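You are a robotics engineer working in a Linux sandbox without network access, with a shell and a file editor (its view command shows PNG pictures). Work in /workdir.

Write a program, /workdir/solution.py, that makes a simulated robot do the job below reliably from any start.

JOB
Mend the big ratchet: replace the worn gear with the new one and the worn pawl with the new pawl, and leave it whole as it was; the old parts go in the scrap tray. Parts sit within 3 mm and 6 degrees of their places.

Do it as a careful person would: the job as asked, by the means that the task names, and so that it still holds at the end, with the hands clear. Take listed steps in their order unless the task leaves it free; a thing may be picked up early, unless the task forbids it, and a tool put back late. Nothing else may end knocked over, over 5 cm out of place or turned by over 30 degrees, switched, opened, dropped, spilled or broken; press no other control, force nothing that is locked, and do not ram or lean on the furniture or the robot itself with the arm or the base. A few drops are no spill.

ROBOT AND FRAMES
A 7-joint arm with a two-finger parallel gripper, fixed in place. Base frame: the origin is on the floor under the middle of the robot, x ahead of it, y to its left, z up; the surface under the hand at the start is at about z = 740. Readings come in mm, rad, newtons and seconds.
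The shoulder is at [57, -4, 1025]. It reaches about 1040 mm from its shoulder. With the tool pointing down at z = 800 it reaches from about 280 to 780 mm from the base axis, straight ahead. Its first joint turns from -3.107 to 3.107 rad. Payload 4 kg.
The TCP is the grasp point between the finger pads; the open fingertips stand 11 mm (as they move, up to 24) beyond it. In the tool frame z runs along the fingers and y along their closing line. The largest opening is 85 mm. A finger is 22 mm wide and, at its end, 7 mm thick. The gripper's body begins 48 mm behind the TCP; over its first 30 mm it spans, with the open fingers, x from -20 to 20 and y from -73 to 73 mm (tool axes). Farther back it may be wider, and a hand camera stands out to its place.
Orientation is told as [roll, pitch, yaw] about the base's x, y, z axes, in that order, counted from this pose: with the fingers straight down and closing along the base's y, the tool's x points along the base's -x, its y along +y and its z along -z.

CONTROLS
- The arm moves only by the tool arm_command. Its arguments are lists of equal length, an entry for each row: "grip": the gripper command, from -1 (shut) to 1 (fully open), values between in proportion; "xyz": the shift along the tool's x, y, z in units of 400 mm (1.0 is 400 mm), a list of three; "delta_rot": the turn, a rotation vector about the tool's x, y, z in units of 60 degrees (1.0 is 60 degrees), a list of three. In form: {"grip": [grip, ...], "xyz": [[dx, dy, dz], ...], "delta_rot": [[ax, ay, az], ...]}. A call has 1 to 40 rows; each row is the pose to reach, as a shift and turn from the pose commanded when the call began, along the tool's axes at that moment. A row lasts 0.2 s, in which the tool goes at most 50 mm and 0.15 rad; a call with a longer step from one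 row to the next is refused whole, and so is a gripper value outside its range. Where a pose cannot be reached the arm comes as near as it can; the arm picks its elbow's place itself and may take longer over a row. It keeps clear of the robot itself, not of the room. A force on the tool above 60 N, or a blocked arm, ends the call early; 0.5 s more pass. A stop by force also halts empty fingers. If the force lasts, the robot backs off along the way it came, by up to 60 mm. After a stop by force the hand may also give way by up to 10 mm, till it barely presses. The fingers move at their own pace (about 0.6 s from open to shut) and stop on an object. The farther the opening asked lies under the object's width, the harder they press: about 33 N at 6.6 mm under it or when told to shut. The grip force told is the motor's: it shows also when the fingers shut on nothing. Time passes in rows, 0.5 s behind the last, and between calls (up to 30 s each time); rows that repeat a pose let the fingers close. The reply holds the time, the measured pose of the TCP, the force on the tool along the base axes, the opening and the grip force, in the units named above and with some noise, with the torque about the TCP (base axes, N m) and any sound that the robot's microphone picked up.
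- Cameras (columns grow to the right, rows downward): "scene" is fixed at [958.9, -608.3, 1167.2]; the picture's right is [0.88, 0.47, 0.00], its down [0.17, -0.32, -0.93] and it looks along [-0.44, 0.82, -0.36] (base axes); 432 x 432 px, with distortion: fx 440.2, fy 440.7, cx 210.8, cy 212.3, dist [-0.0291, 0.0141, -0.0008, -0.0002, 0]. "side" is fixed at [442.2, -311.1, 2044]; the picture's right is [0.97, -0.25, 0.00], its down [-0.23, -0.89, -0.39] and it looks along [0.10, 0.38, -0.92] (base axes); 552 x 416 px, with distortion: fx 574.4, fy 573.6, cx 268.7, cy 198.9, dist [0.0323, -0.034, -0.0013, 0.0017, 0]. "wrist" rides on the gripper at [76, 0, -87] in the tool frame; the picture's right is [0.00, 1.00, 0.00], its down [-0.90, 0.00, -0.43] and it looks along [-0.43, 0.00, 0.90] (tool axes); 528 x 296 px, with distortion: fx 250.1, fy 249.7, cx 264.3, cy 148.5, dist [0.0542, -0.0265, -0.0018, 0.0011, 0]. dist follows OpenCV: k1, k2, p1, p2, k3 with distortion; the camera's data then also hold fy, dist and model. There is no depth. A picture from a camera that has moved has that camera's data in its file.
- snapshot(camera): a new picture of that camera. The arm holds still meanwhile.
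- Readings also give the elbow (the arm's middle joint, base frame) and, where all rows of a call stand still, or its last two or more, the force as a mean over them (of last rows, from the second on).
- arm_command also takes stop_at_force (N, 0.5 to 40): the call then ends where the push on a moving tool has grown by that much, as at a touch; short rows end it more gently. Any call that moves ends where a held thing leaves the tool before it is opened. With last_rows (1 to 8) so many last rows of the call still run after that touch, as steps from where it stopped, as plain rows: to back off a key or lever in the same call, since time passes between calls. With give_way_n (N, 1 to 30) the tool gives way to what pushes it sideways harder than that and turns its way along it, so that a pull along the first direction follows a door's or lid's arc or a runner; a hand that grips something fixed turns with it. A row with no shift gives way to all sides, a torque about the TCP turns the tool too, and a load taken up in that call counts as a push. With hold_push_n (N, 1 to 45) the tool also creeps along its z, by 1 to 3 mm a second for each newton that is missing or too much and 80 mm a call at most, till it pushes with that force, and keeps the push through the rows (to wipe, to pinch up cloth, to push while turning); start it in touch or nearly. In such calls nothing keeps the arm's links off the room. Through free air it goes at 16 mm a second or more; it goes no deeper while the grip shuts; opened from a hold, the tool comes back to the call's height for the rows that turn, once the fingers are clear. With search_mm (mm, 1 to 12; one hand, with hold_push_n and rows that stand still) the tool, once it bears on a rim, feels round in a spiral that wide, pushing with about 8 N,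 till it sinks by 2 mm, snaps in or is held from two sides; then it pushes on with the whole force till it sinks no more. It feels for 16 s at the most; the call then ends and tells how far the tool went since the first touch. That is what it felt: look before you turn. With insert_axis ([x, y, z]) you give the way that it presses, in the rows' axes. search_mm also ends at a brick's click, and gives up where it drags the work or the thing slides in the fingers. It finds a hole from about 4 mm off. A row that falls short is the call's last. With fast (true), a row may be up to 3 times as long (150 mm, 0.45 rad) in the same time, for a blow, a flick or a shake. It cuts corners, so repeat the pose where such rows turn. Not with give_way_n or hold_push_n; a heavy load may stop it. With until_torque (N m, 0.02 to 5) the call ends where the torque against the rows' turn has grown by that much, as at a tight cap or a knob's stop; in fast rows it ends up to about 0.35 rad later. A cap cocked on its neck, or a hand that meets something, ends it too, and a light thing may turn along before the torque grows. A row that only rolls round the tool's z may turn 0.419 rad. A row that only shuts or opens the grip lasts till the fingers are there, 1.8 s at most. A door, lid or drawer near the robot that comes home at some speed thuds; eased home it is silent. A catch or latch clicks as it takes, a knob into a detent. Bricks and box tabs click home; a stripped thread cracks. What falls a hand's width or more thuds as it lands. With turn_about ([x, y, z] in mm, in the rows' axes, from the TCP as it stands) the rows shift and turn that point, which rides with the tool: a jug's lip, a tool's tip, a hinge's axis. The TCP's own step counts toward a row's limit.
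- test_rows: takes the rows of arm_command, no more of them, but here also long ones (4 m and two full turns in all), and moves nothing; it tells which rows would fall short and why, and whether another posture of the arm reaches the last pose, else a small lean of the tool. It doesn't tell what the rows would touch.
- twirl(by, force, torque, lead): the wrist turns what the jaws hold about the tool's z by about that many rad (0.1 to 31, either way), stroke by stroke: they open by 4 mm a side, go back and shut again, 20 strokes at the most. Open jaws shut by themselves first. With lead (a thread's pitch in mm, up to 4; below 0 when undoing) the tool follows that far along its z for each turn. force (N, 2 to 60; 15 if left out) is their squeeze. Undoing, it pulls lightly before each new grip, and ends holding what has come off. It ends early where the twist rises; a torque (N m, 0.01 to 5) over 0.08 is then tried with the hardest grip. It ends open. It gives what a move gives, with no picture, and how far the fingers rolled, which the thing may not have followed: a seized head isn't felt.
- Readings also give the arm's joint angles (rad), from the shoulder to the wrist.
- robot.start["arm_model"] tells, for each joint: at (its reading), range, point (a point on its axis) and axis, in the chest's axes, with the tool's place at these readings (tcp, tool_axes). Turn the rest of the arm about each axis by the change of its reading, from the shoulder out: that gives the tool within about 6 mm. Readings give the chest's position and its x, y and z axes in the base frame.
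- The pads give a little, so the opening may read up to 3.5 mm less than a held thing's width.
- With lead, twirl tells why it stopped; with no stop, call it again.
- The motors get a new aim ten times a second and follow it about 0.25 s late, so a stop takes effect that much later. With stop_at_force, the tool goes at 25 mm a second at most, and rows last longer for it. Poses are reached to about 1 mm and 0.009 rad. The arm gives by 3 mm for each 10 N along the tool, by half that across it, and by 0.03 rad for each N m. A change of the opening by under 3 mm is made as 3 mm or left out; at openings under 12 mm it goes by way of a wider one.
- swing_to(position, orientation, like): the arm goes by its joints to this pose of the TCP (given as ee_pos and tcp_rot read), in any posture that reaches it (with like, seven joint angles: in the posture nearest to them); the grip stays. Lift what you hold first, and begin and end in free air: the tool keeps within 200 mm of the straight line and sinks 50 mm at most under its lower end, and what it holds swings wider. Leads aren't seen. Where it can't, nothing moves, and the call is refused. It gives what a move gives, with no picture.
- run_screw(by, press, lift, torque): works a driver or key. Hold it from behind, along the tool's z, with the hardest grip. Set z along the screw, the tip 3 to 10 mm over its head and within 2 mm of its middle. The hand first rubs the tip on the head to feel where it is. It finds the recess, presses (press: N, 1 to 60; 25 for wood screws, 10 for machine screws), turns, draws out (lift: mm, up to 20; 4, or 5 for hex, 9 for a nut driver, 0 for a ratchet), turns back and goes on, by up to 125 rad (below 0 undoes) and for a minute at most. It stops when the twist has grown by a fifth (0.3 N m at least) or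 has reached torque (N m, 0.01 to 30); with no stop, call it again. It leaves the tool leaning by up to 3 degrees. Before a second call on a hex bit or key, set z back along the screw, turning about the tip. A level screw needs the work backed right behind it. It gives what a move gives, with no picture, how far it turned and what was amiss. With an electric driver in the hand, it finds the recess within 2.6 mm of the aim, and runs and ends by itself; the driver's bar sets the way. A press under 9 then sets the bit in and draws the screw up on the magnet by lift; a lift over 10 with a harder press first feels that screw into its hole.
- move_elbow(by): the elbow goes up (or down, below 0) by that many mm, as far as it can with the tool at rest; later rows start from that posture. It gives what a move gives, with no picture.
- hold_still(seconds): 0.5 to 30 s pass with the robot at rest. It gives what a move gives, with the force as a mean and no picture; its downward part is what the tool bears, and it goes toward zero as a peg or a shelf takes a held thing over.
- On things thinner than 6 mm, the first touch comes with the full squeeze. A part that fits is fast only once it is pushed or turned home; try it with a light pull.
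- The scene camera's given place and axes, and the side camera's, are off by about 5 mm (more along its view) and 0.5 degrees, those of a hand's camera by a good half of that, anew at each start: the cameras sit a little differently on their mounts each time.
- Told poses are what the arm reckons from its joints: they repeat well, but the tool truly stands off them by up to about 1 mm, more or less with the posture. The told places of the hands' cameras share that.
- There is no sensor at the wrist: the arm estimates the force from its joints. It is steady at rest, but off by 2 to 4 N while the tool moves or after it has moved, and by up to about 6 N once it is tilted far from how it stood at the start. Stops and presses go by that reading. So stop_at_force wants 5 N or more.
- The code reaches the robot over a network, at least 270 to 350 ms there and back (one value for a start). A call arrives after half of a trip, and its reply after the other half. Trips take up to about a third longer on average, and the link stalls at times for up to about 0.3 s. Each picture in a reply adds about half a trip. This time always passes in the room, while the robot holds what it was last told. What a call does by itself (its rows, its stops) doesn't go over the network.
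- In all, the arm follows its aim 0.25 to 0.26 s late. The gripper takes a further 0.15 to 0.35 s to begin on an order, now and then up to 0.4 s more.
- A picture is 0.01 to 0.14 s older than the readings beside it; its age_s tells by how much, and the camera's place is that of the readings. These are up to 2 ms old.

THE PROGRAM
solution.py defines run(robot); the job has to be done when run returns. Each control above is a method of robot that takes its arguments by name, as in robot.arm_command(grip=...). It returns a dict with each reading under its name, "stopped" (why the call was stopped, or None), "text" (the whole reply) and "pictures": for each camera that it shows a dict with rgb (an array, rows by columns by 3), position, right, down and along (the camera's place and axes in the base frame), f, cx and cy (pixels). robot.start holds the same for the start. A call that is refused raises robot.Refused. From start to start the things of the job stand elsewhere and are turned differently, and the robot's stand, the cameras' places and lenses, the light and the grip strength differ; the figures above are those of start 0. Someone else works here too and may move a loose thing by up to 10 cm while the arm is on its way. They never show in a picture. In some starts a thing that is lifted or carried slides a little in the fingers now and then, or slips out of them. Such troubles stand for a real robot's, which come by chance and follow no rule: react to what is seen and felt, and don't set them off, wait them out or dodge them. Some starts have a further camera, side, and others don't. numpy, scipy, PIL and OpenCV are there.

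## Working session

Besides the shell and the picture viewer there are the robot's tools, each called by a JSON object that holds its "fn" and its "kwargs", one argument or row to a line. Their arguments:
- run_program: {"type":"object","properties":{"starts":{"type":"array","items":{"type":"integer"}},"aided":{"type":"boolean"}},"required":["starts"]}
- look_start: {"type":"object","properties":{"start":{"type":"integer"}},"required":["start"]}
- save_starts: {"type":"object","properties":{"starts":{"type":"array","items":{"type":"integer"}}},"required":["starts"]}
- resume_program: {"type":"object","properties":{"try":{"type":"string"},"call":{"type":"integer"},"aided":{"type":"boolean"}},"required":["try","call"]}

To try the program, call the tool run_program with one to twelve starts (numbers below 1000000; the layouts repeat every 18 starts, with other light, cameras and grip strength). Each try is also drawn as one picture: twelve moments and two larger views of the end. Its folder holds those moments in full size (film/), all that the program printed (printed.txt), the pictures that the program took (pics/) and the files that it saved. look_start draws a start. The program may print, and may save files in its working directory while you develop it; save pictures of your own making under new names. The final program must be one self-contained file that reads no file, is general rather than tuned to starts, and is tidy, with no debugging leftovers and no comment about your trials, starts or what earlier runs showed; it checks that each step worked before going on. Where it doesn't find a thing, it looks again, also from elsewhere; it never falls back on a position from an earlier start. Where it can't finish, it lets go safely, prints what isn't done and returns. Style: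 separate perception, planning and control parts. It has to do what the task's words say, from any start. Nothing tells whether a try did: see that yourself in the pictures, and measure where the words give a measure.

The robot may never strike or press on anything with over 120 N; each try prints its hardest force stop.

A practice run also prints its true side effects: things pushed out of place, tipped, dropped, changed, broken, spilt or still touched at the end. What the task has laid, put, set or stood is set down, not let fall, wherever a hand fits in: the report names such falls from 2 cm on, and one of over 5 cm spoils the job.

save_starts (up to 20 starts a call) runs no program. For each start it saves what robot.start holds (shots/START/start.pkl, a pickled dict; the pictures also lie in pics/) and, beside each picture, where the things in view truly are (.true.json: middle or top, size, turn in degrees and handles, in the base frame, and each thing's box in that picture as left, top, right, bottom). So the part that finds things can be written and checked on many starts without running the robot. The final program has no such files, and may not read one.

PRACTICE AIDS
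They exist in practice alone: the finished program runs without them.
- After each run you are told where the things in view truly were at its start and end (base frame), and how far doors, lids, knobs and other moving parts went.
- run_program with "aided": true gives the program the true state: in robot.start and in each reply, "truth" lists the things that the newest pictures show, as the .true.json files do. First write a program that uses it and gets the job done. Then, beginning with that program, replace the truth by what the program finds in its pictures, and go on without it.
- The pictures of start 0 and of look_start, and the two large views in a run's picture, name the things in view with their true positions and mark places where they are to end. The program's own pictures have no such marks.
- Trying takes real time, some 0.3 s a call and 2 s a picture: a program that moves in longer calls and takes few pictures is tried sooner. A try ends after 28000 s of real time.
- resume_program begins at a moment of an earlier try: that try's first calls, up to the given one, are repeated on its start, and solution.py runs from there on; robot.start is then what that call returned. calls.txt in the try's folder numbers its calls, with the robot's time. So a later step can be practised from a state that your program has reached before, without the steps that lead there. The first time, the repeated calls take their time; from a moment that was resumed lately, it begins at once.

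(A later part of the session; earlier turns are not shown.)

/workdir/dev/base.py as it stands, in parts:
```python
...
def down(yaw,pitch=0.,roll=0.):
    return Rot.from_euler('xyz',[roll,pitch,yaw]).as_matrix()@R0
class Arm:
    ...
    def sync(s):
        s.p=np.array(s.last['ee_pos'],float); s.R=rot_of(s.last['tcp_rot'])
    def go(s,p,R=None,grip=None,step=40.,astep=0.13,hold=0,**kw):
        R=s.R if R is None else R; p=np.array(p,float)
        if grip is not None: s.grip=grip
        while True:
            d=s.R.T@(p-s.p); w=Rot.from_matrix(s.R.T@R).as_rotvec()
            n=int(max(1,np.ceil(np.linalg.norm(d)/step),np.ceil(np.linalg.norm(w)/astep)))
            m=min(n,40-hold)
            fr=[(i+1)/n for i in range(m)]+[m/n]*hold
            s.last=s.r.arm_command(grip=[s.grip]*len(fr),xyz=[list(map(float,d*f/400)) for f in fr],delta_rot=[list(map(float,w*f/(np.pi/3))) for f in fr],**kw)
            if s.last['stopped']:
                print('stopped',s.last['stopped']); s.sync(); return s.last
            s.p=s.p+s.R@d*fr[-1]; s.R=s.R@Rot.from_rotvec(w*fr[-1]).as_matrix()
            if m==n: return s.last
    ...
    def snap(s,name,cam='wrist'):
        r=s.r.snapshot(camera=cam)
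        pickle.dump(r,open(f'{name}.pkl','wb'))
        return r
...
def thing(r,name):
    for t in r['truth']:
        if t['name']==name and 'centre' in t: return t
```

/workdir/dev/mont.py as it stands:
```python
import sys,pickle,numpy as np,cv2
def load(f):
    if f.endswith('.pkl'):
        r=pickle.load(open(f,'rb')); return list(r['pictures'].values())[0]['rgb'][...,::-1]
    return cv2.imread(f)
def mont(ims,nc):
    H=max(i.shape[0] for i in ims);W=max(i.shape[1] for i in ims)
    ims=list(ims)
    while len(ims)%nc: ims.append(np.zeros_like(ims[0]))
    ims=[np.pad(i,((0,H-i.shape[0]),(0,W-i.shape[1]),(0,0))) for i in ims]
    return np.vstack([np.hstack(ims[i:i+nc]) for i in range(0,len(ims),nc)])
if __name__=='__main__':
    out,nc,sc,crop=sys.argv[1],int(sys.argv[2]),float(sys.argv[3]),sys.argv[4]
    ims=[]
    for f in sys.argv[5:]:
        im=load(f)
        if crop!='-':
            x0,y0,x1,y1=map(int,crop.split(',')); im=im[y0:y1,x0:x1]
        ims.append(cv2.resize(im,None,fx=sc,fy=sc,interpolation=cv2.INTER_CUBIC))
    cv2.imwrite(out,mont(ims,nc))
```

View /workdir/a.png

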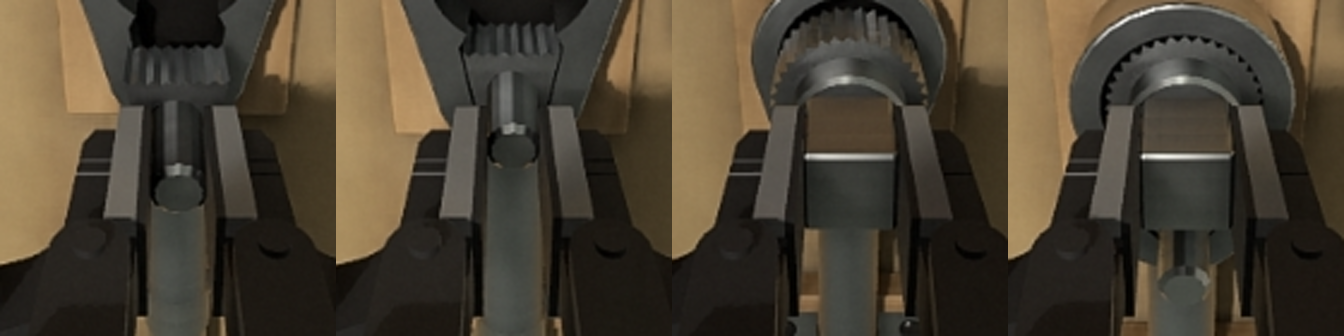

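```bash
cd /workdir; tail -1 runs/005_start0/calls.txt; cat > dev/e5.py <<'E'
def G(op): return op/42.5-1
def run(robot):
    a=Arm(robot); st=robot.start
    d=np.radians
    g=np.array([470.3,173.3]); ax=np.array([np.cos(d(-45)),np.sin(d(-45))]); pw=g+32*ax
    Y=d(-45); R=down(Y)
    def P(xy,z): return [xy[0],xy[1],z]
    def show(tag):
        l=a.last
        print(tag,a.p[2].round(1),l['ee_pos'],l['force'],l['opening'],[x for x in l['text'].split('\n') if x.split(':')[0] not in ('mean force','stops so far','time_s','ee_pos','tcp_rot','force','wrist_torque','opening','finger_force','joint angles','elbow','chest position','chest axes',"joints allow a turn about the tool's z of") and not x.startswith('stopped')])
    c=np.array([529,363.])-13*ax
    a.go(P(a.p,850));a.go(P(c,850),down(d(-44)),grip=G(68)); a.go(P(c,762.5),hold=2); a.go(a.p,grip=-1,hold=4); show('grip cover')
    a.go(P(c,850)); a.go(P(g,850),R,hold=2); print(thing(a.snap('cover_high'),'ratchet cover'))
    a.go(P(g,832),hold=2); a.snap('cover_over')
    a.go(P(g,790),step=2,stop_at_force=7); show('down')
    for k in range(7):
        a.go(a.p-[0,0,2],step=1,hold=2); show('push')
    print(thing(a.snap('cover_in'),'ratchet cover'))
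    z=a.last['ee_pos'][2]
    for k in range(0,8):
        a.go(P(g,z+k),step=2,hold=2); show('pull')
    a.go(P(g,790),step=2,stop_at_force=7); show('down')
    a.go(a.p,hold=8,hold_push_n=20); show('hp');print(a.last['text'])
    a.sync()
    a.go(a.p,grip=G(68),hold=3); a.go(P(g,850))
    # servo test
    for tgt in ([500,250,850],[520,230,840],[470,173,850]):
        tgt=np.array(tgt,float); a.go(tgt,R); 
        for i in range(4):
            e=tgt-a.last['ee_pos']; print('err',e.round(1),a.last['tcp_rot'],a.last['time_s']); a.go(a.p+e)
E
cat dev/base.py dev/e5.py > solution.py
```

```text
176 303.0 s snapshot
```

{"fn": "resume_program", "kwargs": {
  "try": "005_start0",
  "call": 176,
  "aided": true
}}

```text
start 0: the program ran to its end; ended at 373 s after 45 calls; force stops 2, the hardest at 62 N; side effects: none; picture: runs/006_start0/film.png
truly, at the start (base frame, mm): new pawl middle [553.0, 202.0, 761.0], turned -145.0 degrees; new gear middle [507.0, 455.0, 765.0], turned -103.0 degrees; ratchet cover middle [479.0, 164.0, 780.0], turned -45.0 degrees; worn gear middle [470.0, 173.0, 782.0], turned -45.0 degrees; worn pawl middle [492.0, 151.0, 778.0], turned -45.0 degrees; scrap tray top [354.0, 255.0, 744.0], turned -45.0 degrees; scrap tray middle [354.0, 255.0, 756.0], turned -45.0 degrees
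truly, at the end (base frame, mm): new pawl middle [493.0, 151.0, 778.0], turned -45.0 degrees; new gear middle [471.0, 173.0, 782.0], turned -45.0 degrees; ratchet cover middle [480.0, 164.0, 781.0], turned -46.0 degrees; worn gear middle [375.0, 276.0, 769.0], turned -45.0 degrees; worn pawl middle [335.0, 235.0, 765.0], turned -44.0 degrees; scrap tray top [354.0, 255.0, 744.0], turned -45.0 degrees; scrap tray middle [354.0, 255.0, 756.0], turned -45.0 degrees; leaflet middle [822.0, 403.0, 873.0], turned -44.0 degrees
the row's line, as far along as the tool got
down 831.3 [470.2, 172.3, 831.3] [-0.4, -0.3, 1.6] 0.0 []
push 829.3 [470.3, 172.4, 831.2] [-1.5, -1.2, 6.3] 0.0 []
push 827.3 [470.3, 172.4, 831.2] [-2.4, -1.9, 10.7] 0.0 []
push 825.3 [470.3, 172.4, 831.2] [-3.3, -2.5, 15.0] 0.0 []
push 823.3 [470.3, 172.4, 831.2] [-4.2, -3.2, 19.2] 0.0 []
push 821.3 [470.3, 172.4, 831.2] [-5.1, -3.9, 23.4] 0.0 []
push 819.3 [470.2, 172.5, 831.1] [-5.9, -4.6, 27.6] 0.0 []
push 817.3 [470.2, 172.5, 831.1] [-6.7, -5.2, 31.8] 0.0 []
{'name': 'ratchet cover', 'centre': [480.0, 164.0, 781.0], 'size': [81.0, 55.0, 8.0], 'yaw': -46.0, 'tilt': 0, 'foot_top_z': [777.0, 785.0]}
pull 831.1 [470.0, 173.7, 831.1] [0.5, -1.9, 1.2] 0.0 []
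pull 832.1 [470.1, 173.7, 832.5] [0.3, -2.0, -0.5] 0.0 []
pull 833.1 [470.1, 173.7, 832.4] [0.3, -2.1, -0.4] 0.0 []
pull 834.1 [470.8, 174.2, 833.5] [-1.2, -0.9, 1.4] 0.0 []
pull 835.1 [470.4, 174.0, 834.8] [0.0, -1.5, -0.7] 0.0 []
pull 836.1 [470.6, 174.2, 835.9] [-0.3, -0.7, 0.5] 0.0 []
pull 837.1 [470.7, 173.9, 836.7] [0.5, -0.8, -0.1] 0.0 []
pull 838.1 [470.5, 174.0, 837.7] [0.9, -1.1, -0.4] 0.0 []
stopped stopped in row 6: the force on the tool changed by as much as was asked; the commanded pose now lies on the row's line, as far along as the tool got
down 831.1 [470.5, 174.5, 831.1] [-0.8, 0.4, 4.9] 0.0 []
hp 831.1 [470.7, 174.5, 831.0] [-3.2, -2.2, 18.4] 0.0 []
time_s: 352.0
ee_pos: [470.7, 174.5, 831.0]
tcp_rot: [0.003, -0.004, -0.783]
force: [-3.2, -2.2, 18.4]
mean force: [-3.29, -2.18, 18.55]
wrist_torque: [-0.12, 0.15, -0.11]
opening: 0.0
finger_force: 23.1
joint angles: [-0.215, 0.866, -1.03, 1.794, 0.881, 1.016, 1.183]
elbow: [368.1, -76.1, 1301.9]
joints allow a turn about the tool's z of: [5.934, -2.094]
chest position: [-0.2, -0.1, 1025.0]
chest axes: [[1.0, 0.0, 0.0003], [0.0, 1.0, 0.0001], [-0.0003, -0.0001, 1.0]]
stops so far: 2, the hardest at 62 N
err [0.4 0.6 8.3] [-0.005, 0.002, -0.785] 357.4
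err [-0.5  0.3 -0.9] [-0.002, 0.002, -0.785] 358.5
err [-0.1 -0.8  0.3] [-0.002, 0.002, -0.784] 359.5
err [0.5 0.6 0.1] [-0.002, 0.002, -0.785] 360.5
err [0.4 0.3 7.4] [-0.004, 0.004, -0.784] 362.6
err [-0.9  0.4  0.3] [-0.002, 0.002, -0.785] 363.7
err [ 0.4  0.3 -0.2] [-0.002, 0.002, -0.784] 364.7
err [ 0.3  0.4 -0.3] [-0.002, 0.002, -0.784] 365.8
err [-0.1  1.2  7. ] [0.002, 0.0, -0.785] 368.1
err [ 0.4 -0.5  0.5] [-0.002, 0.002, -0.785] 369.1
err [-0.4  0.2  0.3] [-0.004, 0.002, -0.785] 370.2
err [ 0.1 -0.9 -0.7] [-0.004, 0.002, -0.784] 371.3
```

```bash
cd /workdir; R=runs/006_start0; head -8 $R/printed.txt | cut -c1-250; python3 dev/mont.py a.png 3 1.8 144,100,384,296 $R/cover_high.pkl $R/cover_over.pkl $R/cover_in.pkl
```

```text
grip cover 762.5 [520.2, 372.0, 764.9] [-1.0, -0.4, 5.1] 0.0 []
{'name': 'ratchet cover', 'centre': [480.0, 164.0, 781.0], 'size': [81.0, 55.0, 8.0], 'yaw': -46.0, 'tilt': 0, 'foot_top_z': [777.0, 785.0]}
stopped stopped in row 4: the force on the tool changed by as much as was asked; the commanded pose now lies on the row's line, as far along as the tool got
down 831.3 [470.2, 172.3, 831.3] [-0.4, -0.3, 1.6] 0.0 []
push 829.3 [470.3, 172.4, 831.2] [-1.5, -1.2, 6.3] 0.0 []
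push 827.3 [470.3, 172.4, 831.2] [-2.4, -1.9, 10.7] 0.0 []
push 825.3 [470.3, 172.4, 831.2] [-3.3, -2.5, 15.0] 0.0 []
push 823.3 [470.3, 172.4, 831.2] [-4.2, -3.2, 19.2] 0.0 []
```

View /workdir/a.png

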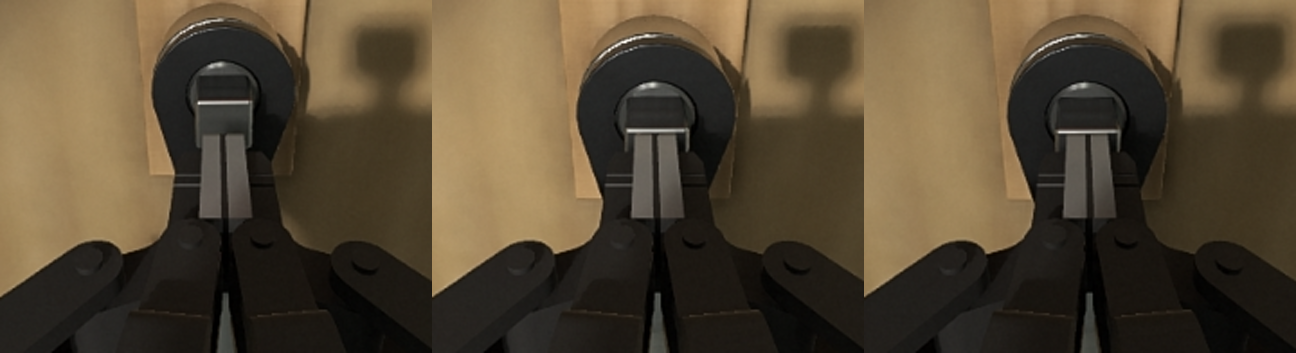

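```bash
cd /workdir; cat > dev/e6.py <<'E'
def G(op): return op/42.5-1
def run(robot):
    a=Arm(robot); st=robot.start
    d=np.radians
    t=thing(st,'worn gear'); g=np.array(t['centre'][:2]); Y=d(t['yaw']); R=down(Y)
    def P(xy,z): return [xy[0],xy[1],z]
    out=[]
    def show(tag):
        l=a.last
        ex=[x for x in l['text'].split('\n') if x.split(':')[0] not in ('mean force','stops so far','time_s','ee_pos','tcp_rot','force','wrist_torque','opening','finger_force','joint angles','elbow','chest position','chest axes',"joints allow a turn about the tool's z of") and not x.startswith('stopped')]
        out.append(f"{tag}:{l['ee_pos'][2]}/{l['force'][2]}{ex if ex else ''}")
    a.go(P(g,850),R,grip=G(68)); a.go(P(g,798.5),hold=2); a.go(a.p,grip=-1,hold=4); show('grip')
    for k in range(1,16):
        a.go(P(g,798.5+k),hold=2); show('u')
    a.go(P(g,835),hold=2)
    a.go(P(g,790),step=2,stop_at_force=6); show('down')
    for k in range(9):
        a.go(a.p-[0,0,1.5],step=1,hold=2); show('d')
    print(thing(a.snap('cover_in'),'ratchet cover'))
    z=a.last['ee_pos'][2]
    for k in range(0,10):
        a.go(P(g,z+k),step=2,hold=2); show('u')
    a.go(P(g,790),step=2,stop_at_force=6); show('down')
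    a.go(a.p,grip=G(68),hold=3); a.go(P(g,850))
    print(thing(a.snap('cover_rel'),'ratchet cover'))
    print(' '.join(out))
E
sed -i "s/print('stopped',s.last\['stopped'\]); //" dev/base.py
cat dev/base.py dev/e6.py > solution.py
```

```text
(no output)
```

{"fn": "run_program", "kwargs": {
  "starts": [0,1,2],
  "aided": true
}}

```text
start 0: the program ran to its end; ended at 72 s after 44 calls; force stops 0; side effects: none; picture: runs/007_start0/film.png
truly, at the start (base frame, mm): new pawl middle [553.0, 202.0, 761.0], turned -145.0 degrees; new gear middle [507.0, 455.0, 765.0], turned -103.0 degrees; ratchet cover middle [479.0, 164.0, 780.0], turned -45.0 degrees; worn gear middle [470.0, 173.0, 782.0], turned -45.0 degrees; worn pawl middle [492.0, 151.0, 778.0], turned -45.0 degrees; scrap tray top [354.0, 255.0, 744.0], turned -45.0 degrees; scrap tray middle [354.0, 255.0, 756.0], turned -45.0 degrees
truly, at the end (base frame, mm): new pawl middle [553.0, 202.0, 761.0], turned -145.0 degrees; new gear middle [507.0, 455.0, 765.0], turned -103.0 degrees; ratchet cover middle [480.0, 164.0, 781.0], turned -46.0 degrees; worn gear middle [471.0, 174.0, 782.0], turned -45.0 degrees; worn pawl middle [493.0, 151.0, 778.0], turned -44.0 degrees; scrap tray top [354.0, 255.0, 744.0], turned -45.0 degrees; scrap tray middle [354.0, 255.0, 756.0], turned -45.0 degrees; leaflet middle [822.0, 403.0, 873.0], turned -44.0 degrees
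{'name': 'ratchet cover', 'centre': [480.0, 164.0, 781.0], 'size': [81.0, 55.0, 8.0], 'yaw': -45.0, 'tilt': 1, 'foot_top_z': [775.0, 786.0]}
{'name': 'ratchet cover', 'centre': [480.0, 164.0, 781.0], 'size': [81.0, 55.0, 8.0], 'yaw': -46.0, 'tilt': 0, 'foot_top_z': [777.0, 785.0]}
grip:799.0/1.9 u:799.0/1.9 u:799.0/-0.6 u:799.0/-3.4 u:799.0/-6.5 u:799.0/-9.6 u:804.8/-0.4['heard: pop'] u:805.1/-1.1 u:806.0/-2.4 u:807.2/-2.3 u:807.9/-2.6 u:809.6/-1.6 u:810.1/-0.9 u:811.3/-2.3 u:811.9/-1.8 u:813.0/-2.5 down:800.2/3.5 d:800.2/5.7 d:800.1/10.0 d:800.1/12.1 d:800.0/16.4 d:799.8/18.3 d:799.1/19.8 d:798.8/22.5 d:796.8/21.7 d:795.8/23.0 u:796.1/4.1 u:796.6/1.4 u:797.8/1.0 u:798.8/0.0 u:799.0/-1.0 u:800.4/-1.4 u:802.0/-2.6 u:802.5/-1.6 u:803.7/-1.7 u:804.3/-1.5 down:796.0/2.0

start 1: the program ran to its end; ended at 74 s after 44 calls; force stops 0; side effects: none; picture: runs/007_start1/film.png
truly, at the start (base frame, mm): new pawl middle [663.0, 401.0, 761.0], turned 106.0 degrees; new gear middle [520.0, 497.0, 765.0], turned 90.0 degrees; ratchet cover middle [550.0, 306.0, 780.0], turned -45.0 degrees; worn gear middle [541.0, 315.0, 782.0], turned -45.0 degrees; worn pawl middle [563.0, 292.0, 778.0], turned -45.0 degrees; scrap tray top [424.0, 396.0, 744.0], turned -45.0 degrees; scrap tray middle [424.0, 396.0, 756.0], turned -45.0 degrees
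truly, at the end (base frame, mm): new pawl middle [663.0, 401.0, 761.0], turned 106.0 degrees; new gear middle [520.0, 497.0, 765.0], turned 90.0 degrees; ratchet cover middle [550.0, 306.0, 780.0], turned -45.0 degrees; worn gear middle [541.0, 315.0, 782.0], turned -45.0 degrees; worn pawl middle [563.0, 293.0, 778.0], turned -44.0 degrees; scrap tray top [424.0, 396.0, 744.0], turned -45.0 degrees; scrap tray middle [424.0, 396.0, 756.0], turned -45.0 degrees; leaflet middle [896.0, 532.0, 873.0], turned -49.0 degrees
{'name': 'ratchet cover', 'centre': [550.0, 306.0, 780.0], 'size': [81.0, 55.0, 8.0], 'yaw': -45.0, 'tilt': 0, 'foot_top_z': [776.0, 784.0]}
{'name': 'ratchet cover', 'centre': [550.0, 306.0, 780.0], 'size': [81.0, 55.0, 8.0], 'yaw': -45.0, 'tilt': 0, 'foot_top_z': [776.0, 784.0]}
grip:798.7/1.7 u:798.7/-0.6 u:798.7/-4.1 u:798.7/-7.1 u:801.8/0.1['heard: pop'] u:803.6/0.4 u:804.4/1.2 u:805.2/0.6 u:806.4/-0.8 u:807.3/-0.7 u:808.6/-0.4 u:809.3/0.1 u:810.3/-1.0 u:811.3/-0.7 u:812.5/-0.6 u:813.2/-0.6 down:800.0/2.3 d:800.0/4.4 d:799.9/7.0 d:799.9/8.9 d:799.8/11.6 d:799.7/13.2 d:799.4/14.8 d:799.1/17.8 d:798.6/18.8 d:797.1/19.7['heard: snap'] u:797.1/2.6 u:797.1/0.3 u:797.1/-2.7 u:797.1/-5.5 u:797.1/-8.6 u:797.1/-10.8 u:797.1/-13.1 u:797.1/-14.0 u:797.1/-16.3 u:797.2/-17.2 down:797.2/1.7

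start 2: the program ran to its end; ended at 69 s after 44 calls; force stops 0; side effects: none; picture: runs/007_start2/film.png
truly, at the start (base frame, mm): new pawl middle [644.0, 110.0, 761.0], turned -137.0 degrees; new gear middle [537.0, 338.0, 765.0], turned -67.0 degrees; ratchet cover middle [479.0, 164.0, 780.0], turned -45.0 degrees; worn gear middle [470.0, 173.0, 782.0], turned -45.0 degrees; worn pawl middle [492.0, 151.0, 778.0], turned -45.0 degrees; scrap tray top [354.0, 255.0, 744.0], turned -45.0 degrees; scrap tray middle [354.0, 255.0, 756.0], turned -45.0 degrees
truly, at the end (base frame, mm): new pawl middle [644.0, 110.0, 761.0], turned -137.0 degrees; new gear middle [537.0, 338.0, 765.0], turned -67.0 degrees; ratchet cover middle [479.0, 164.0, 781.0], turned -45.0 degrees; worn gear middle [470.0, 174.0, 782.0], turned -45.0 degrees; worn pawl middle [492.0, 151.0, 778.0], turned -44.0 degrees; scrap tray top [354.0, 255.0, 744.0], turned -45.0 degrees; scrap tray middle [354.0, 255.0, 756.0], turned -45.0 degrees; leaflet middle [765.0, 449.0, 873.0], turned -44.0 degrees
{'name': 'ratchet cover', 'centre': [480.0, 164.0, 780.0], 'size': [81.0, 55.0, 8.0], 'yaw': -45.0, 'tilt': 1, 'foot_top_z': [775.0, 785.0]}
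{'name': 'ratchet cover', 'centre': [479.0, 164.0, 781.0], 'size': [81.0, 55.0, 8.0], 'yaw': -45.0, 'tilt': 0, 'foot_top_z': [777.0, 785.0]}
grip:798.8/2.3 u:798.8/2.2 u:798.8/-0.6 u:798.8/-3.7 u:798.8/-6.9 u:798.8/-10.0 u:804.5/0.7['heard: pop'] u:805.4/0.4 u:806.5/0.1 u:807.2/-0.3 u:809.1/-0.3 u:809.3/-0.3 u:810.3/0.1 u:811.6/-0.7 u:812.0/-0.9 u:813.3/-0.7 down:799.8/2.1 d:799.7/4.4 d:799.7/6.3 d:799.6/10.3 d:799.9/12.4 d:799.7/16.0 d:799.0/17.5 d:798.0/19.9 d:797.5/22.2 d:796.4/22.2 u:796.4/0.5 u:797.4/0.7 u:798.4/0.6 u:799.2/0.7 u:800.4/-0.1 u:801.5/-0.3 u:802.6/-0.6 u:803.0/-0.7 u:804.1/-1.1 u:805.4/-1.4 down:796.0/1.5
```

```bash
cd /workdir; cat > dev/rect.py <<'E'
import numpy as np,cv2,pickle
def proj(p,X):
    M=np.array([p['right'],p['down'],p['along']]); q=(X-p['position'])@M.T
    x=q[...,0]/q[...,2];y=q[...,1]/q[...,2]; k1,k2,p1,p2,k3=p['dist']; r=x*x+y*y; f=1+r*(k1+r*(k2+r*k3))
    return np.stack([p['f']*(x*f+2*p1*x*y+p2*(r+2*x*x))+p['cx'],p['fy']*(y*f+p1*(r+2*y*y)+2*p2*x*y)+p['cy']],-1)
def rect(f,c,yaw,z,xr,yr,s=8,grid=True,gain=1):
    p=pickle.load(open(f,'rb'))['pictures']['wrist']
    xs=np.arange(xr[0],xr[1],1/s);ys=np.arange(yr[1],yr[0],-1/s)
    U,V=np.meshgrid(xs,ys);a=np.radians(yaw)
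    X=np.stack([c[0]+U*np.cos(a)-V*np.sin(a),c[1]+U*np.sin(a)+V*np.cos(a),U*0+z],-1)
    uv=proj(p,X).astype(np.float32)
    im=cv2.remap(p['rgb'][...,::-1],uv[...,0],uv[...,1],cv2.INTER_CUBIC)
    im=(255*(im/255.)**(1/gain)).astype(np.uint8)
    if grid:
        for x in range(int(np.ceil(xr[0]/5))*5,int(xr[1]),5):
            for y in range(int(np.ceil(yr[0]/5))*5,int(yr[1]),5):
                cv2.circle(im,(int((x-xr[0])*s),int((yr[1]-y)*s)),2 if x==0 or y==0 else 1,(0,255,0) if x%10==0 and y%10==0 else (0,255,255),-1)
    return im
if __name__=='__main__':
    from mont import mont
    g=(470,173)
    A=[rect('runs/004_start0/emptytop_-135.pkl',g,-45,776,(-32,58),(-32,32),gain=1.5),rect('runs/004_start0/empty_-45.pkl',g,-45,776,(-32,58),(-32,32),gain=1.5),
       rect('runs/004_start0/parked_-45.pkl',(541,330),-45,748,(-32,58),(-32,32),gain=1.5),rect('runs/005_start0/filled_-135.pkl',g,-45,776,(-32,58),(-32,32),gain=1.5)]
    cv2.imwrite('a.png',mont(A,2))
    B=[rect('runs/005_start0/np_-135.pkl',(553,202),-145,759,(-18,18),(-18,18),13),rect('runs/005_start0/np_-45.pkl',(553,202),-145,759,(-18,18),(-18,18),13),rect('runs/005_start0/np_-135.pkl',(553,202),-145,783,(-18,18),(-18,18),13),
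      rect('runs/005_start0/ng_-103.pkl',(507,455),-103,759,(-23,23),(-23,23),10),rect('runs/005_start0/ng_-103.pkl',(507,455),-103,767,(-23,23),(-23,23),10),rect('runs/005_start0/ng_-103.pkl',(507,455),-103,790,(-23,23),(-23,23),10)]
    cv2.imwrite('b.png',mont(B,3))
E
python3 dev/rect.py
```

```text
(no output)
```

View /workdir/a.png

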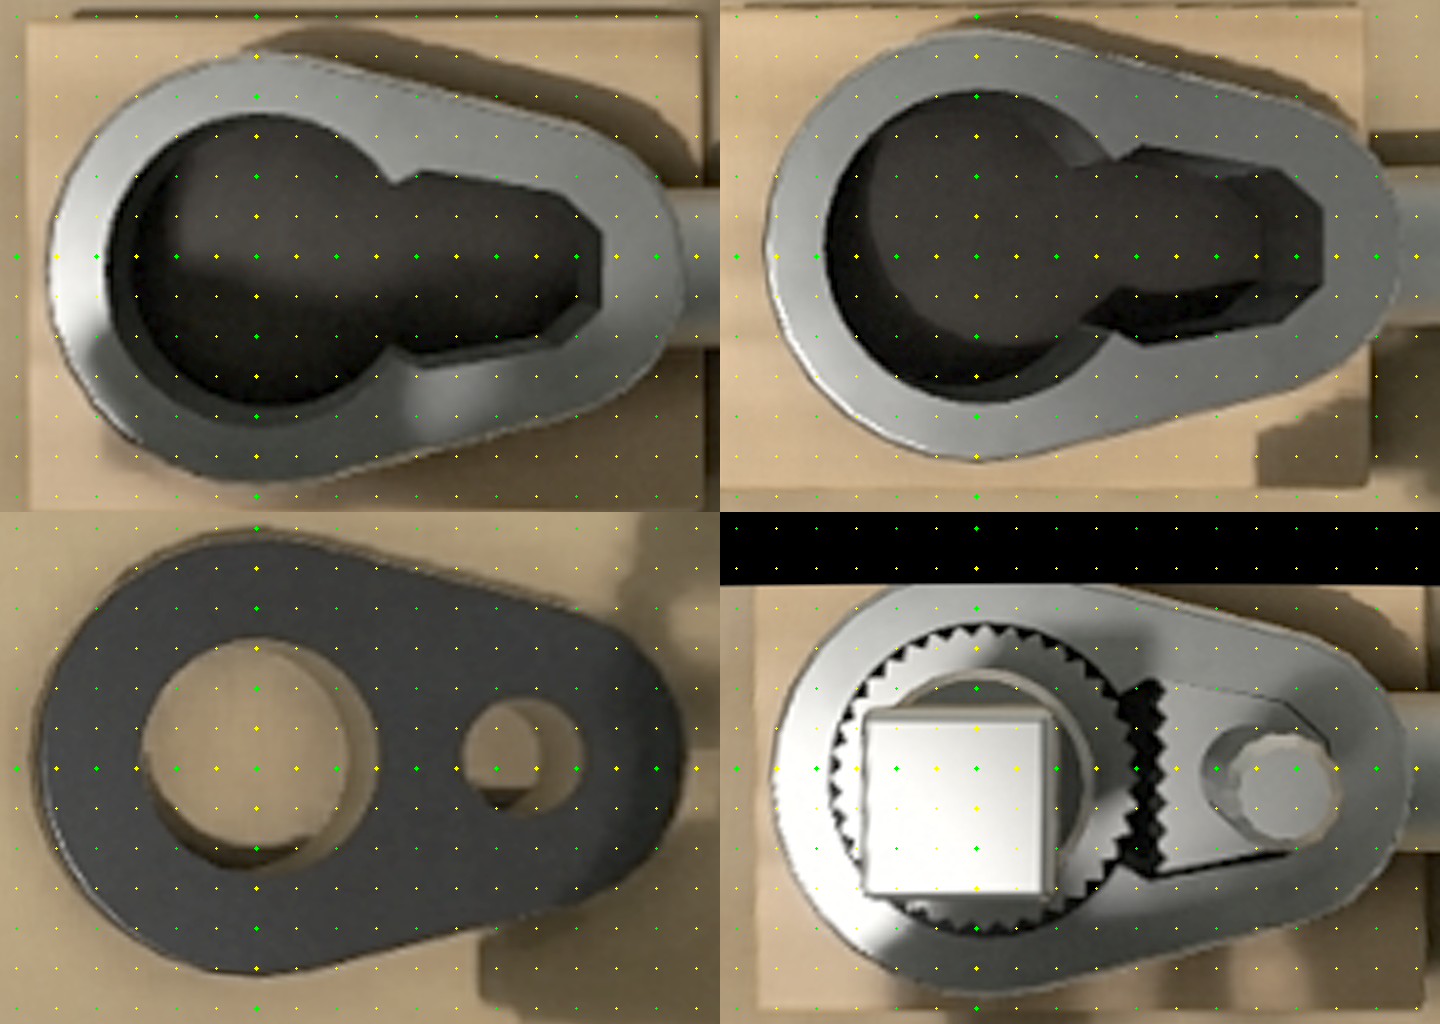

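View /workdir/b.png

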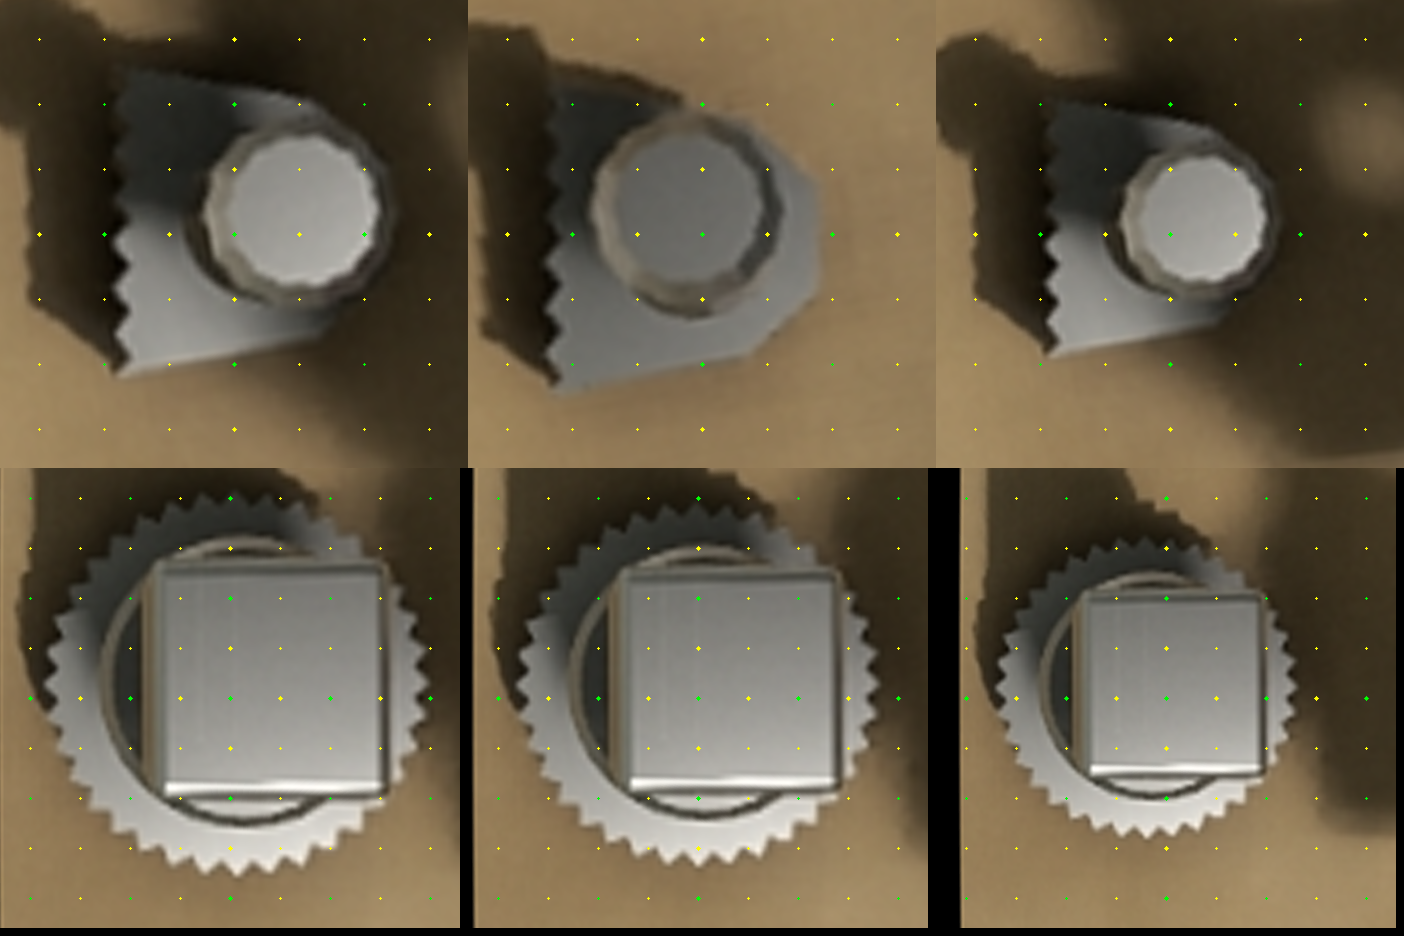

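```bash
cd /workdir; cat > dev/chroma.py <<'E'
import pickle,numpy as np,cv2
from mont import mont
ims=[]
for s in range(18):
    p=pickle.load(open(f'shots/{s}/start.pkl','rb'))['pictures']['wrist']
    I=cv2.GaussianBlur(p['rgb'].astype(np.float32),(0,0),1.0); L=np.log(I+6)
    a=L[...,0]-L[...,1]; b=L[...,1]-L[...,2]
    m=(a+b>0.3)&(a>0.05)&(a<0.45)&(b>0.15)
    wa,wb=np.median(a[m]),np.median(b[m])
    G=I[...,1]; hi=np.percentile(G[m],90)
    sh=m&(G<0.5*hi)
    res=p['rgb'].astype(np.float32)-cv2.GaussianBlur(p['rgb'].astype(np.float32),(0,0),1.5)
    print(s,'wood %.2f %.2f'%(wa,wb),'G',round(hi),'shadow %.2f %.2f'%(np.median(a[sh]),np.median(b[sh])),'Gmin',np.percentile(G[m],1).round(),'noise',np.median(np.abs(res[m])).round(2))
    if s in (13,8,5,9,11,12):
        v=np.stack([128-(b-wb)*250,128+0*a,128+(a-wa)*250],-1)
        ims.append(np.clip(v,0,255).astype(np.uint8))
cv2.imwrite('a.png',mont(ims,3))
E
python3 dev/chroma.py
```

```text
0 wood 0.17 0.36 G 141 shadow 0.16 0.39 Gmin 30.0 noise 0.76
1 wood 0.15 0.38 G 137 shadow 0.14 0.42 Gmin 19.0 noise 0.78
2 wood 0.16 0.36 G 151 shadow 0.15 0.39 Gmin 38.0 noise 0.75
3 wood 0.16 0.35 G 126 shadow 0.15 0.37 Gmin 34.0 noise 1.16
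4 wood 0.11 0.34 G 153 shadow 0.10 0.38 Gmin 29.0 noise 0.78
5 wood 0.16 0.31 G 174 shadow 0.16 0.34 Gmin 47.0 noise 1.75
6 wood 0.19 0.39 G 150 shadow 0.18 0.40 Gmin 25.0 noise 0.93
7 wood 0.14 0.37 G 144 shadow 0.13 0.40 Gmin 21.0 noise 1.52
8 wood 0.13 0.29 G 102 shadow 0.12 0.32 Gmin 28.0 noise 0.6
9 wood 0.13 0.36 G 143 shadow 0.12 0.39 Gmin 34.0 noise 0.69
10 wood 0.18 0.38 G 166 shadow 0.16 0.40 Gmin 20.0 noise 0.65
11 wood 0.12 0.30 G 104 shadow 0.11 0.33 Gmin 20.0 noise 0.99
12 wood 0.19 0.36 G 169 shadow 0.18 0.38 Gmin 28.0 noise 0.84
13 wood 0.14 0.35 G 148 shadow 0.13 0.37 Gmin 14.0 noise 2.15
14 wood 0.17 0.35 G 151 shadow 0.15 0.37 Gmin 26.0 noise 1.3
15 wood 0.12 0.32 G 132 shadow 0.11 0.35 Gmin 35.0 noise 0.77
16 wood 0.08 0.28 G 152 shadow 0.07 0.30 Gmin 32.0 noise 0.78
17 wood 0.17 0.36 G 167 shadow 0.15 0.35 Gmin 15.0 noise 1.0
```

View /workdir/a.png

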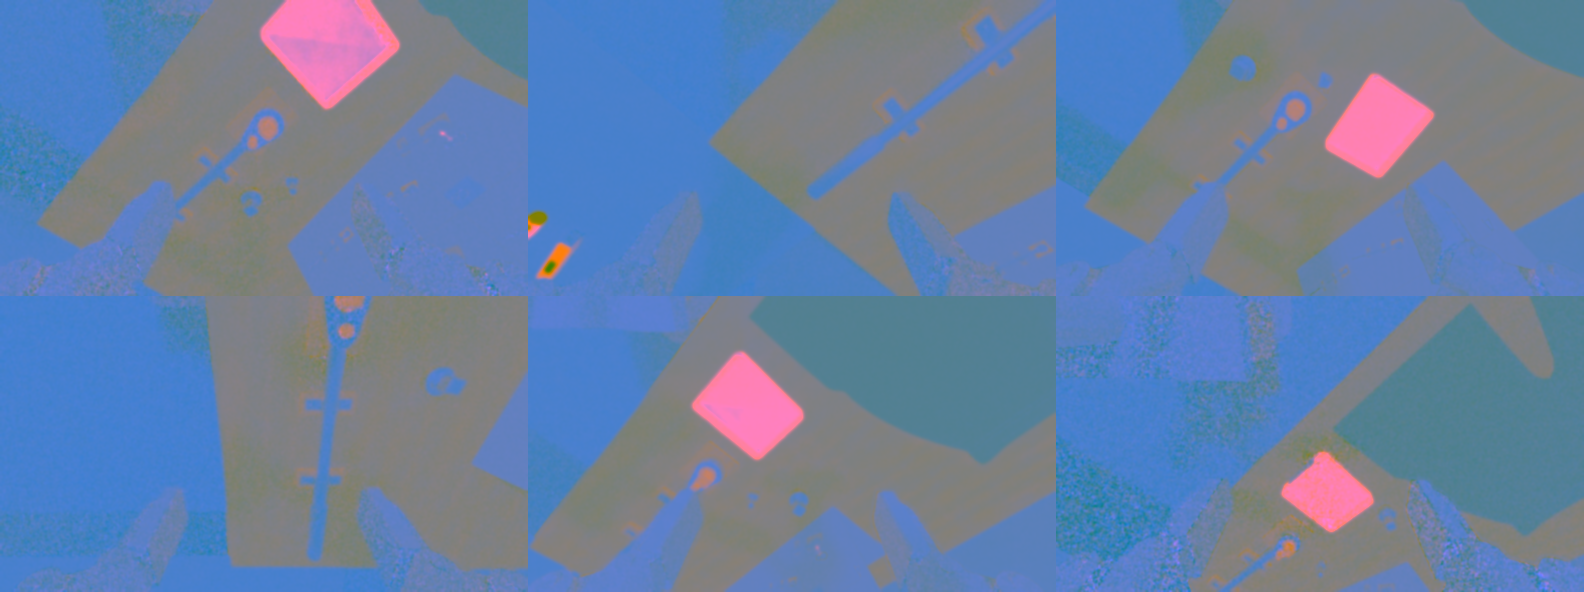

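```bash
cd /workdir; cat > dev/e7.py <<'E'
def G(op): return op/42.5-1
def run(robot):
    a=Arm(robot); st=robot.start
    d=np.radians
    t=thing(st,'worn gear'); g=np.array([540.8,314.6]); Y=d(t['yaw']); R=down(Y)
    ax=np.array([np.cos(Y),np.sin(Y)]); ay=np.array([-ax[1],ax[0]]); pw=g+33*ax
    def P(xy,z): return [xy[0],xy[1],z]
    def heard(): return [x for x in a.last['text'].split('\n') if x.startswith('heard')]
    def trial(name,c,z,up,offs):
        for dx,dy,dw in offs:
            q=c+dx*ax+dy*ay; Rq=down(Y+d(dw))
            a.go(P(a.p,z+up),step=8); a.go(P(q,z+up),Rq,hold=1)
            e=np.array(a.last['ee_pos'][:2])-c
            a.go(P(q,z-2),step=2,stop_at_force=8)
            l=a.last; e2=np.array(l['ee_pos'][:2])-c
            print(name,(dx,dy,dw),'meas %.1f %.1f'%(e@ax,e@ay),'-> dz %.1f'%(l['ee_pos'][2]-z),'xy %.1f %.1f'%(e2@ax,e2@ay),heard())
    a.go(P(g,850),R,grip=G(68)); a.go(P(g,799),hold=2); a.go(a.p,grip=-1,hold=4)
    a.go(P(g,810),step=2)
    trial('cover',g,800,28,[(1,0,0),(-1,0,0),(0,1,0),(0,-1,0),(2,0,0),(0,2,0),(0,0,2),(0,0,4),(0,0,0)])
    a.go(a.p,grip=G(68),hold=3); a.go(P(g,816)); c=g+9*ax
    a.go(P(c,816),R,grip=G(34),hold=3); a.go(P(c,800),step=2,stop_at_force=6); print('touch',a.last['ee_pos'],a.last['force'])
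    for k in range(9):
        a.go(a.p-[0,0,2],step=1,hold=2); print('press',a.last['ee_pos'][2],a.last['force'][2],a.last['opening'],heard())
        if heard(): break
    a.go(P(c,816),step=4)
    a.go(P(g,816),R,grip=G(68),hold=3); a.go(P(g,799),hold=2); a.go(a.p,grip=-1,hold=4)
    a.go(P(g,810),step=2); print(heard())
    park=g+[-20,-130]
    a.go(P(g,840));a.go(P(park,840)); a.go(P(park,768)); a.go(P(park,755),step=1,stop_at_force=6)
    a.go(a.p,grip=G(70),hold=3); a.go(P(park,850)); 
    a.go(P(g,850),R,grip=G(35)); a.go(P(g,811),hold=2); a.go(a.p,grip=-1,hold=4)
    trial('gear',g,811,24,[(1,0,0),(-1,0,0),(0,1,0),(0,-1,0),(1.5,0,0),(-1.5,0,0),(0,1.5,0),(0,-2,0),(-2.5,0,0),(0,0,20),(0,0,0)])
    t=np.array([424,396.])
    a.go(P(g,860)); a.go(P(t,860)); a.go(P(t,805)); a.go(P(t,790),step=1,stop_at_force=6)
    a.go(a.p,grip=G(35),hold=3); a.go(P(t,860))
    a.go(P(pw,850),R,grip=G(30)); a.go(P(pw,804),hold=2); a.go(a.p,grip=-1,hold=4)
    trial('pawl',pw,804,24,[(1,0,0),(-1,0,0),(-2,0,0),(0,1,0),(0,-1,0),(0,1.5,0),(0,-2,0),(2,0,0),(0,0,3),(0,0,-5),(0,0,8),(0,0,0)])
    print(thing(a.snap('x'),'worn pawl'))
E
cat dev/base.py dev/e7.py > solution.py
```

```text
(no output)
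```

{"fn": "run_program", "kwargs": {
  "starts": [1],
  "aided": true
}}

```text
start 1: the program ran to its end; ended at 279 s after 134 calls; force stops 0; side effects: mend pawl worn is still touched; picture: runs/008_start1/film.png
truly, at the start (base frame, mm): new pawl middle [663.0, 401.0, 761.0], turned 106.0 degrees; new gear middle [520.0, 497.0, 765.0], turned 90.0 degrees; ratchet cover middle [550.0, 306.0, 780.0], turned -45.0 degrees; worn gear middle [541.0, 315.0, 782.0], turned -45.0 degrees; worn pawl middle [563.0, 292.0, 778.0], turned -45.0 degrees; scrap tray top [424.0, 396.0, 744.0], turned -45.0 degrees; scrap tray middle [424.0, 396.0, 756.0], turned -45.0 degrees
truly, at the end (base frame, mm): new pawl middle [663.0, 401.0, 761.0], turned 106.0 degrees; new gear middle [520.0, 497.0, 765.0], turned 90.0 degrees; ratchet cover middle [531.0, 176.0, 744.0], turned -45.0 degrees; worn gear middle [424.0, 397.0, 769.0], turned -45.0 degrees; worn pawl middle [563.0, 292.0, 779.0], turned -46.0 degrees; scrap tray top [424.0, 396.0, 744.0], turned -45.0 degrees; scrap tray middle [424.0, 396.0, 756.0], turned -45.0 degrees; leaflet middle [896.0, 532.0, 873.0], turned -49.0 degrees
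cover (1, 0, 0) meas 0.8 -0.4 -> dz 0.4 xy 0.1 0.4 []
cover (-1, 0, 0) meas -1.1 -0.2 -> dz 0.5 xy -0.6 0.5 []
cover (0, 1, 0) meas -0.1 0.6 -> dz 0.5 xy 0.1 0.9 []
cover (0, -1, 0) meas -0.8 -0.9 -> dz 0.5 xy -0.2 -0.2 []
cover (2, 0, 0) meas 2.1 0.2 -> dz 0.4 xy 0.6 0.4 []
cover (0, 2, 0) meas -0.4 2.1 -> dz 0.5 xy -0.2 1.1 []
cover (0, 0, 2) meas -0.1 1.1 -> dz 0.5 xy -0.1 0.4 []
cover (0, 0, 4) meas -0.4 1.2 -> dz 1.6 xy -0.1 0.3 []
cover (0, 0, 0) meas 0.2 0.9 -> dz 0.6 xy -0.1 0.7 []
touch [547.8, 308.4, 807.6] [1.7, -2.3, 3.3]
press 807.5 6.2 33.8 []
press 807.4 9.3 34.6 []
press 807.4 12.2 34.6 []
press 808.1 14.1 30.0 []
press 807.4 15.5 35.3 []
press 806.8 2.0 33.8 ['heard: snap']
['heard: pop']
gear (1, 0, 0) meas 1.1 -0.3 -> dz -0.6 xy 0.6 0.4 []
gear (-1, 0, 0) meas -1.2 0.2 -> dz -0.5 xy -0.6 -0.1 []
gear (0, 1, 0) meas -0.1 0.7 -> dz -0.6 xy 0.1 1.2 []
gear (0, -1, 0) meas 0.4 -1.1 -> dz -0.6 xy 0.0 -0.6 []
gear (1.5, 0, 0) meas 1.7 0.1 -> dz -0.4 xy 0.9 0.4 []
gear (-1.5, 0, 0) meas -1.4 0.1 -> dz -0.6 xy -0.9 0.1 []
gear (0, 1.5, 0) meas 0.1 1.3 -> dz 15.9 xy -0.1 1.1 []
gear (0, -2, 0) meas 0.1 -1.6 -> dz -0.6 xy 0.3 -0.7 []
gear (-2.5, 0, 0) meas -2.8 0.3 -> dz 17.6 xy -2.1 0.6 []
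gear (0, 0, 20) meas -0.5 -0.4 -> dz -0.9 xy -0.3 0.0 []
gear (0, 0, 0) meas -0.7 -0.6 -> dz -0.7 xy -0.6 -0.1 []
pawl (1, 0, 0) meas 1.2 -0.6 -> dz 0.3 xy 0.9 -0.5 []
pawl (-1, 0, 0) meas -1.0 -1.1 -> dz 0.4 xy -0.3 -0.5 []
pawl (-2, 0, 0) meas -1.5 -0.4 -> dz 18.5 xy -1.5 -0.8 []
pawl (0, 1, 0) meas 0.1 0.8 -> dz 0.3 xy 0.2 1.2 []
pawl (0, -1, 0) meas 0.0 -1.3 -> dz 0.2 xy 0.2 -0.5 []
pawl (0, 1.5, 0) meas -0.3 0.9 -> dz 0.3 xy 0.1 1.1 []
pawl (0, -2, 0) meas -0.7 -2.3 -> dz 0.2 xy 0.1 -0.6 []
pawl (2, 0, 0) meas 1.2 -0.4 -> dz -0.4 xy 1.1 -0.3 []
pawl (0, 0, 3) meas -0.3 -0.4 -> dz -0.4 xy 0.4 0.1 []
pawl (0, 0, -5) meas -0.3 -1.0 -> dz 16.1 xy 1.0 -0.1 []
pawl (0, 0, 8) meas -1.3 -0.4 -> dz 17.6 xy -1.3 0.0 []
pawl (0, 0, 0) meas 0.0 -0.5 -> dz -0.5 xy -0.1 0.1 []
{'name': 'worn pawl', 'centre': [563.0, 292.0, 779.0], 'size': [21.0, 24.0, 43.0], 'yaw': -46.0, 'tilt': 1, 'foot_top_z': [757.0, 800.0]}
```

```bash
cd /workdir; head -22 runs/008_start1/printed.txt
```

```text
cover (1, 0, 0) meas 0.8 -0.4 -> dz 0.4 xy 0.1 0.4 []
cover (-1, 0, 0) meas -1.1 -0.2 -> dz 0.5 xy -0.6 0.5 []
cover (0, 1, 0) meas -0.1 0.6 -> dz 0.5 xy 0.1 0.9 []
cover (0, -1, 0) meas -0.8 -0.9 -> dz 0.5 xy -0.2 -0.2 []
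cover (2, 0, 0) meas 2.1 0.2 -> dz 0.4 xy 0.6 0.4 []
cover (0, 2, 0) meas -0.4 2.1 -> dz 0.5 xy -0.2 1.1 []
cover (0, 0, 2) meas -0.1 1.1 -> dz 0.5 xy -0.1 0.4 []
cover (0, 0, 4) meas -0.4 1.2 -> dz 1.6 xy -0.1 0.3 []
cover (0, 0, 0) meas 0.2 0.9 -> dz 0.6 xy -0.1 0.7 []
touch [547.8, 308.4, 807.6] [1.7, -2.3, 3.3]
press 807.5 6.2 33.8 []
press 807.4 9.3 34.6 []
press 807.4 12.2 34.6 []
press 808.1 14.1 30.0 []
press 807.4 15.5 35.3 []
press 806.8 2.0 33.8 ['heard: snap']
['heard: pop']
gear (1, 0, 0) meas 1.1 -0.3 -> dz -0.6 xy 0.6 0.4 []
gear (-1, 0, 0) meas -1.2 0.2 -> dz -0.5 xy -0.6 -0.1 []
gear (0, 1, 0) meas -0.1 0.7 -> dz -0.6 xy 0.1 1.2 []
gear (0, -1, 0) meas 0.4 -1.1 -> dz -0.6 xy 0.0 -0.6 []
gear (1.5, 0, 0) meas 1.7 0.1 -> dz -0.4 xy 0.9 0.4 []
```

```bash
cd /workdir; cat > dev/r2.py <<'E'
from rect import *
from mont import mont
A=[rect('shots/14/start.pkl',(470,244),-45,752,(-60,500),(-60,60),2.6,grid=False,gain=1.2),rect('shots/6/start.pkl',(470,315),-45,766,(-60,500),(-60,60),2.6,grid=False,gain=1.2)]
for im in A:
    for x in range(-50,500,50): cv2.putText(im,str(x),(int((x+60)*2.6),12),0,0.4,(0,255,0)); cv2.line(im,(int((x+60)*2.6),0),(int((x+60)*2.6),20),(0,255,0))
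    for y in range(-50,60,10): cv2.line(im,(0,int((60-y)*2.6)),(12 if y%50 else 25,int((60-y)*2.6)),(0,255,0))
B=[rect('runs/004_start0/open_-45.pkl',(470,173),-45,752,(-60,80),(-50,50),3.4),rect('runs/004_start0/open_-135.pkl',(470,173),-45,752,(-60,80),(-50,50),3.4),rect('shots/10/start.pkl',(247,361),-45,772,(-80,80),(-85,85),2)]
cv2.imwrite('a.png',mont(A+[mont(B,3)],1))
E
python3 dev/r2.py
```

```text
(no output)
```

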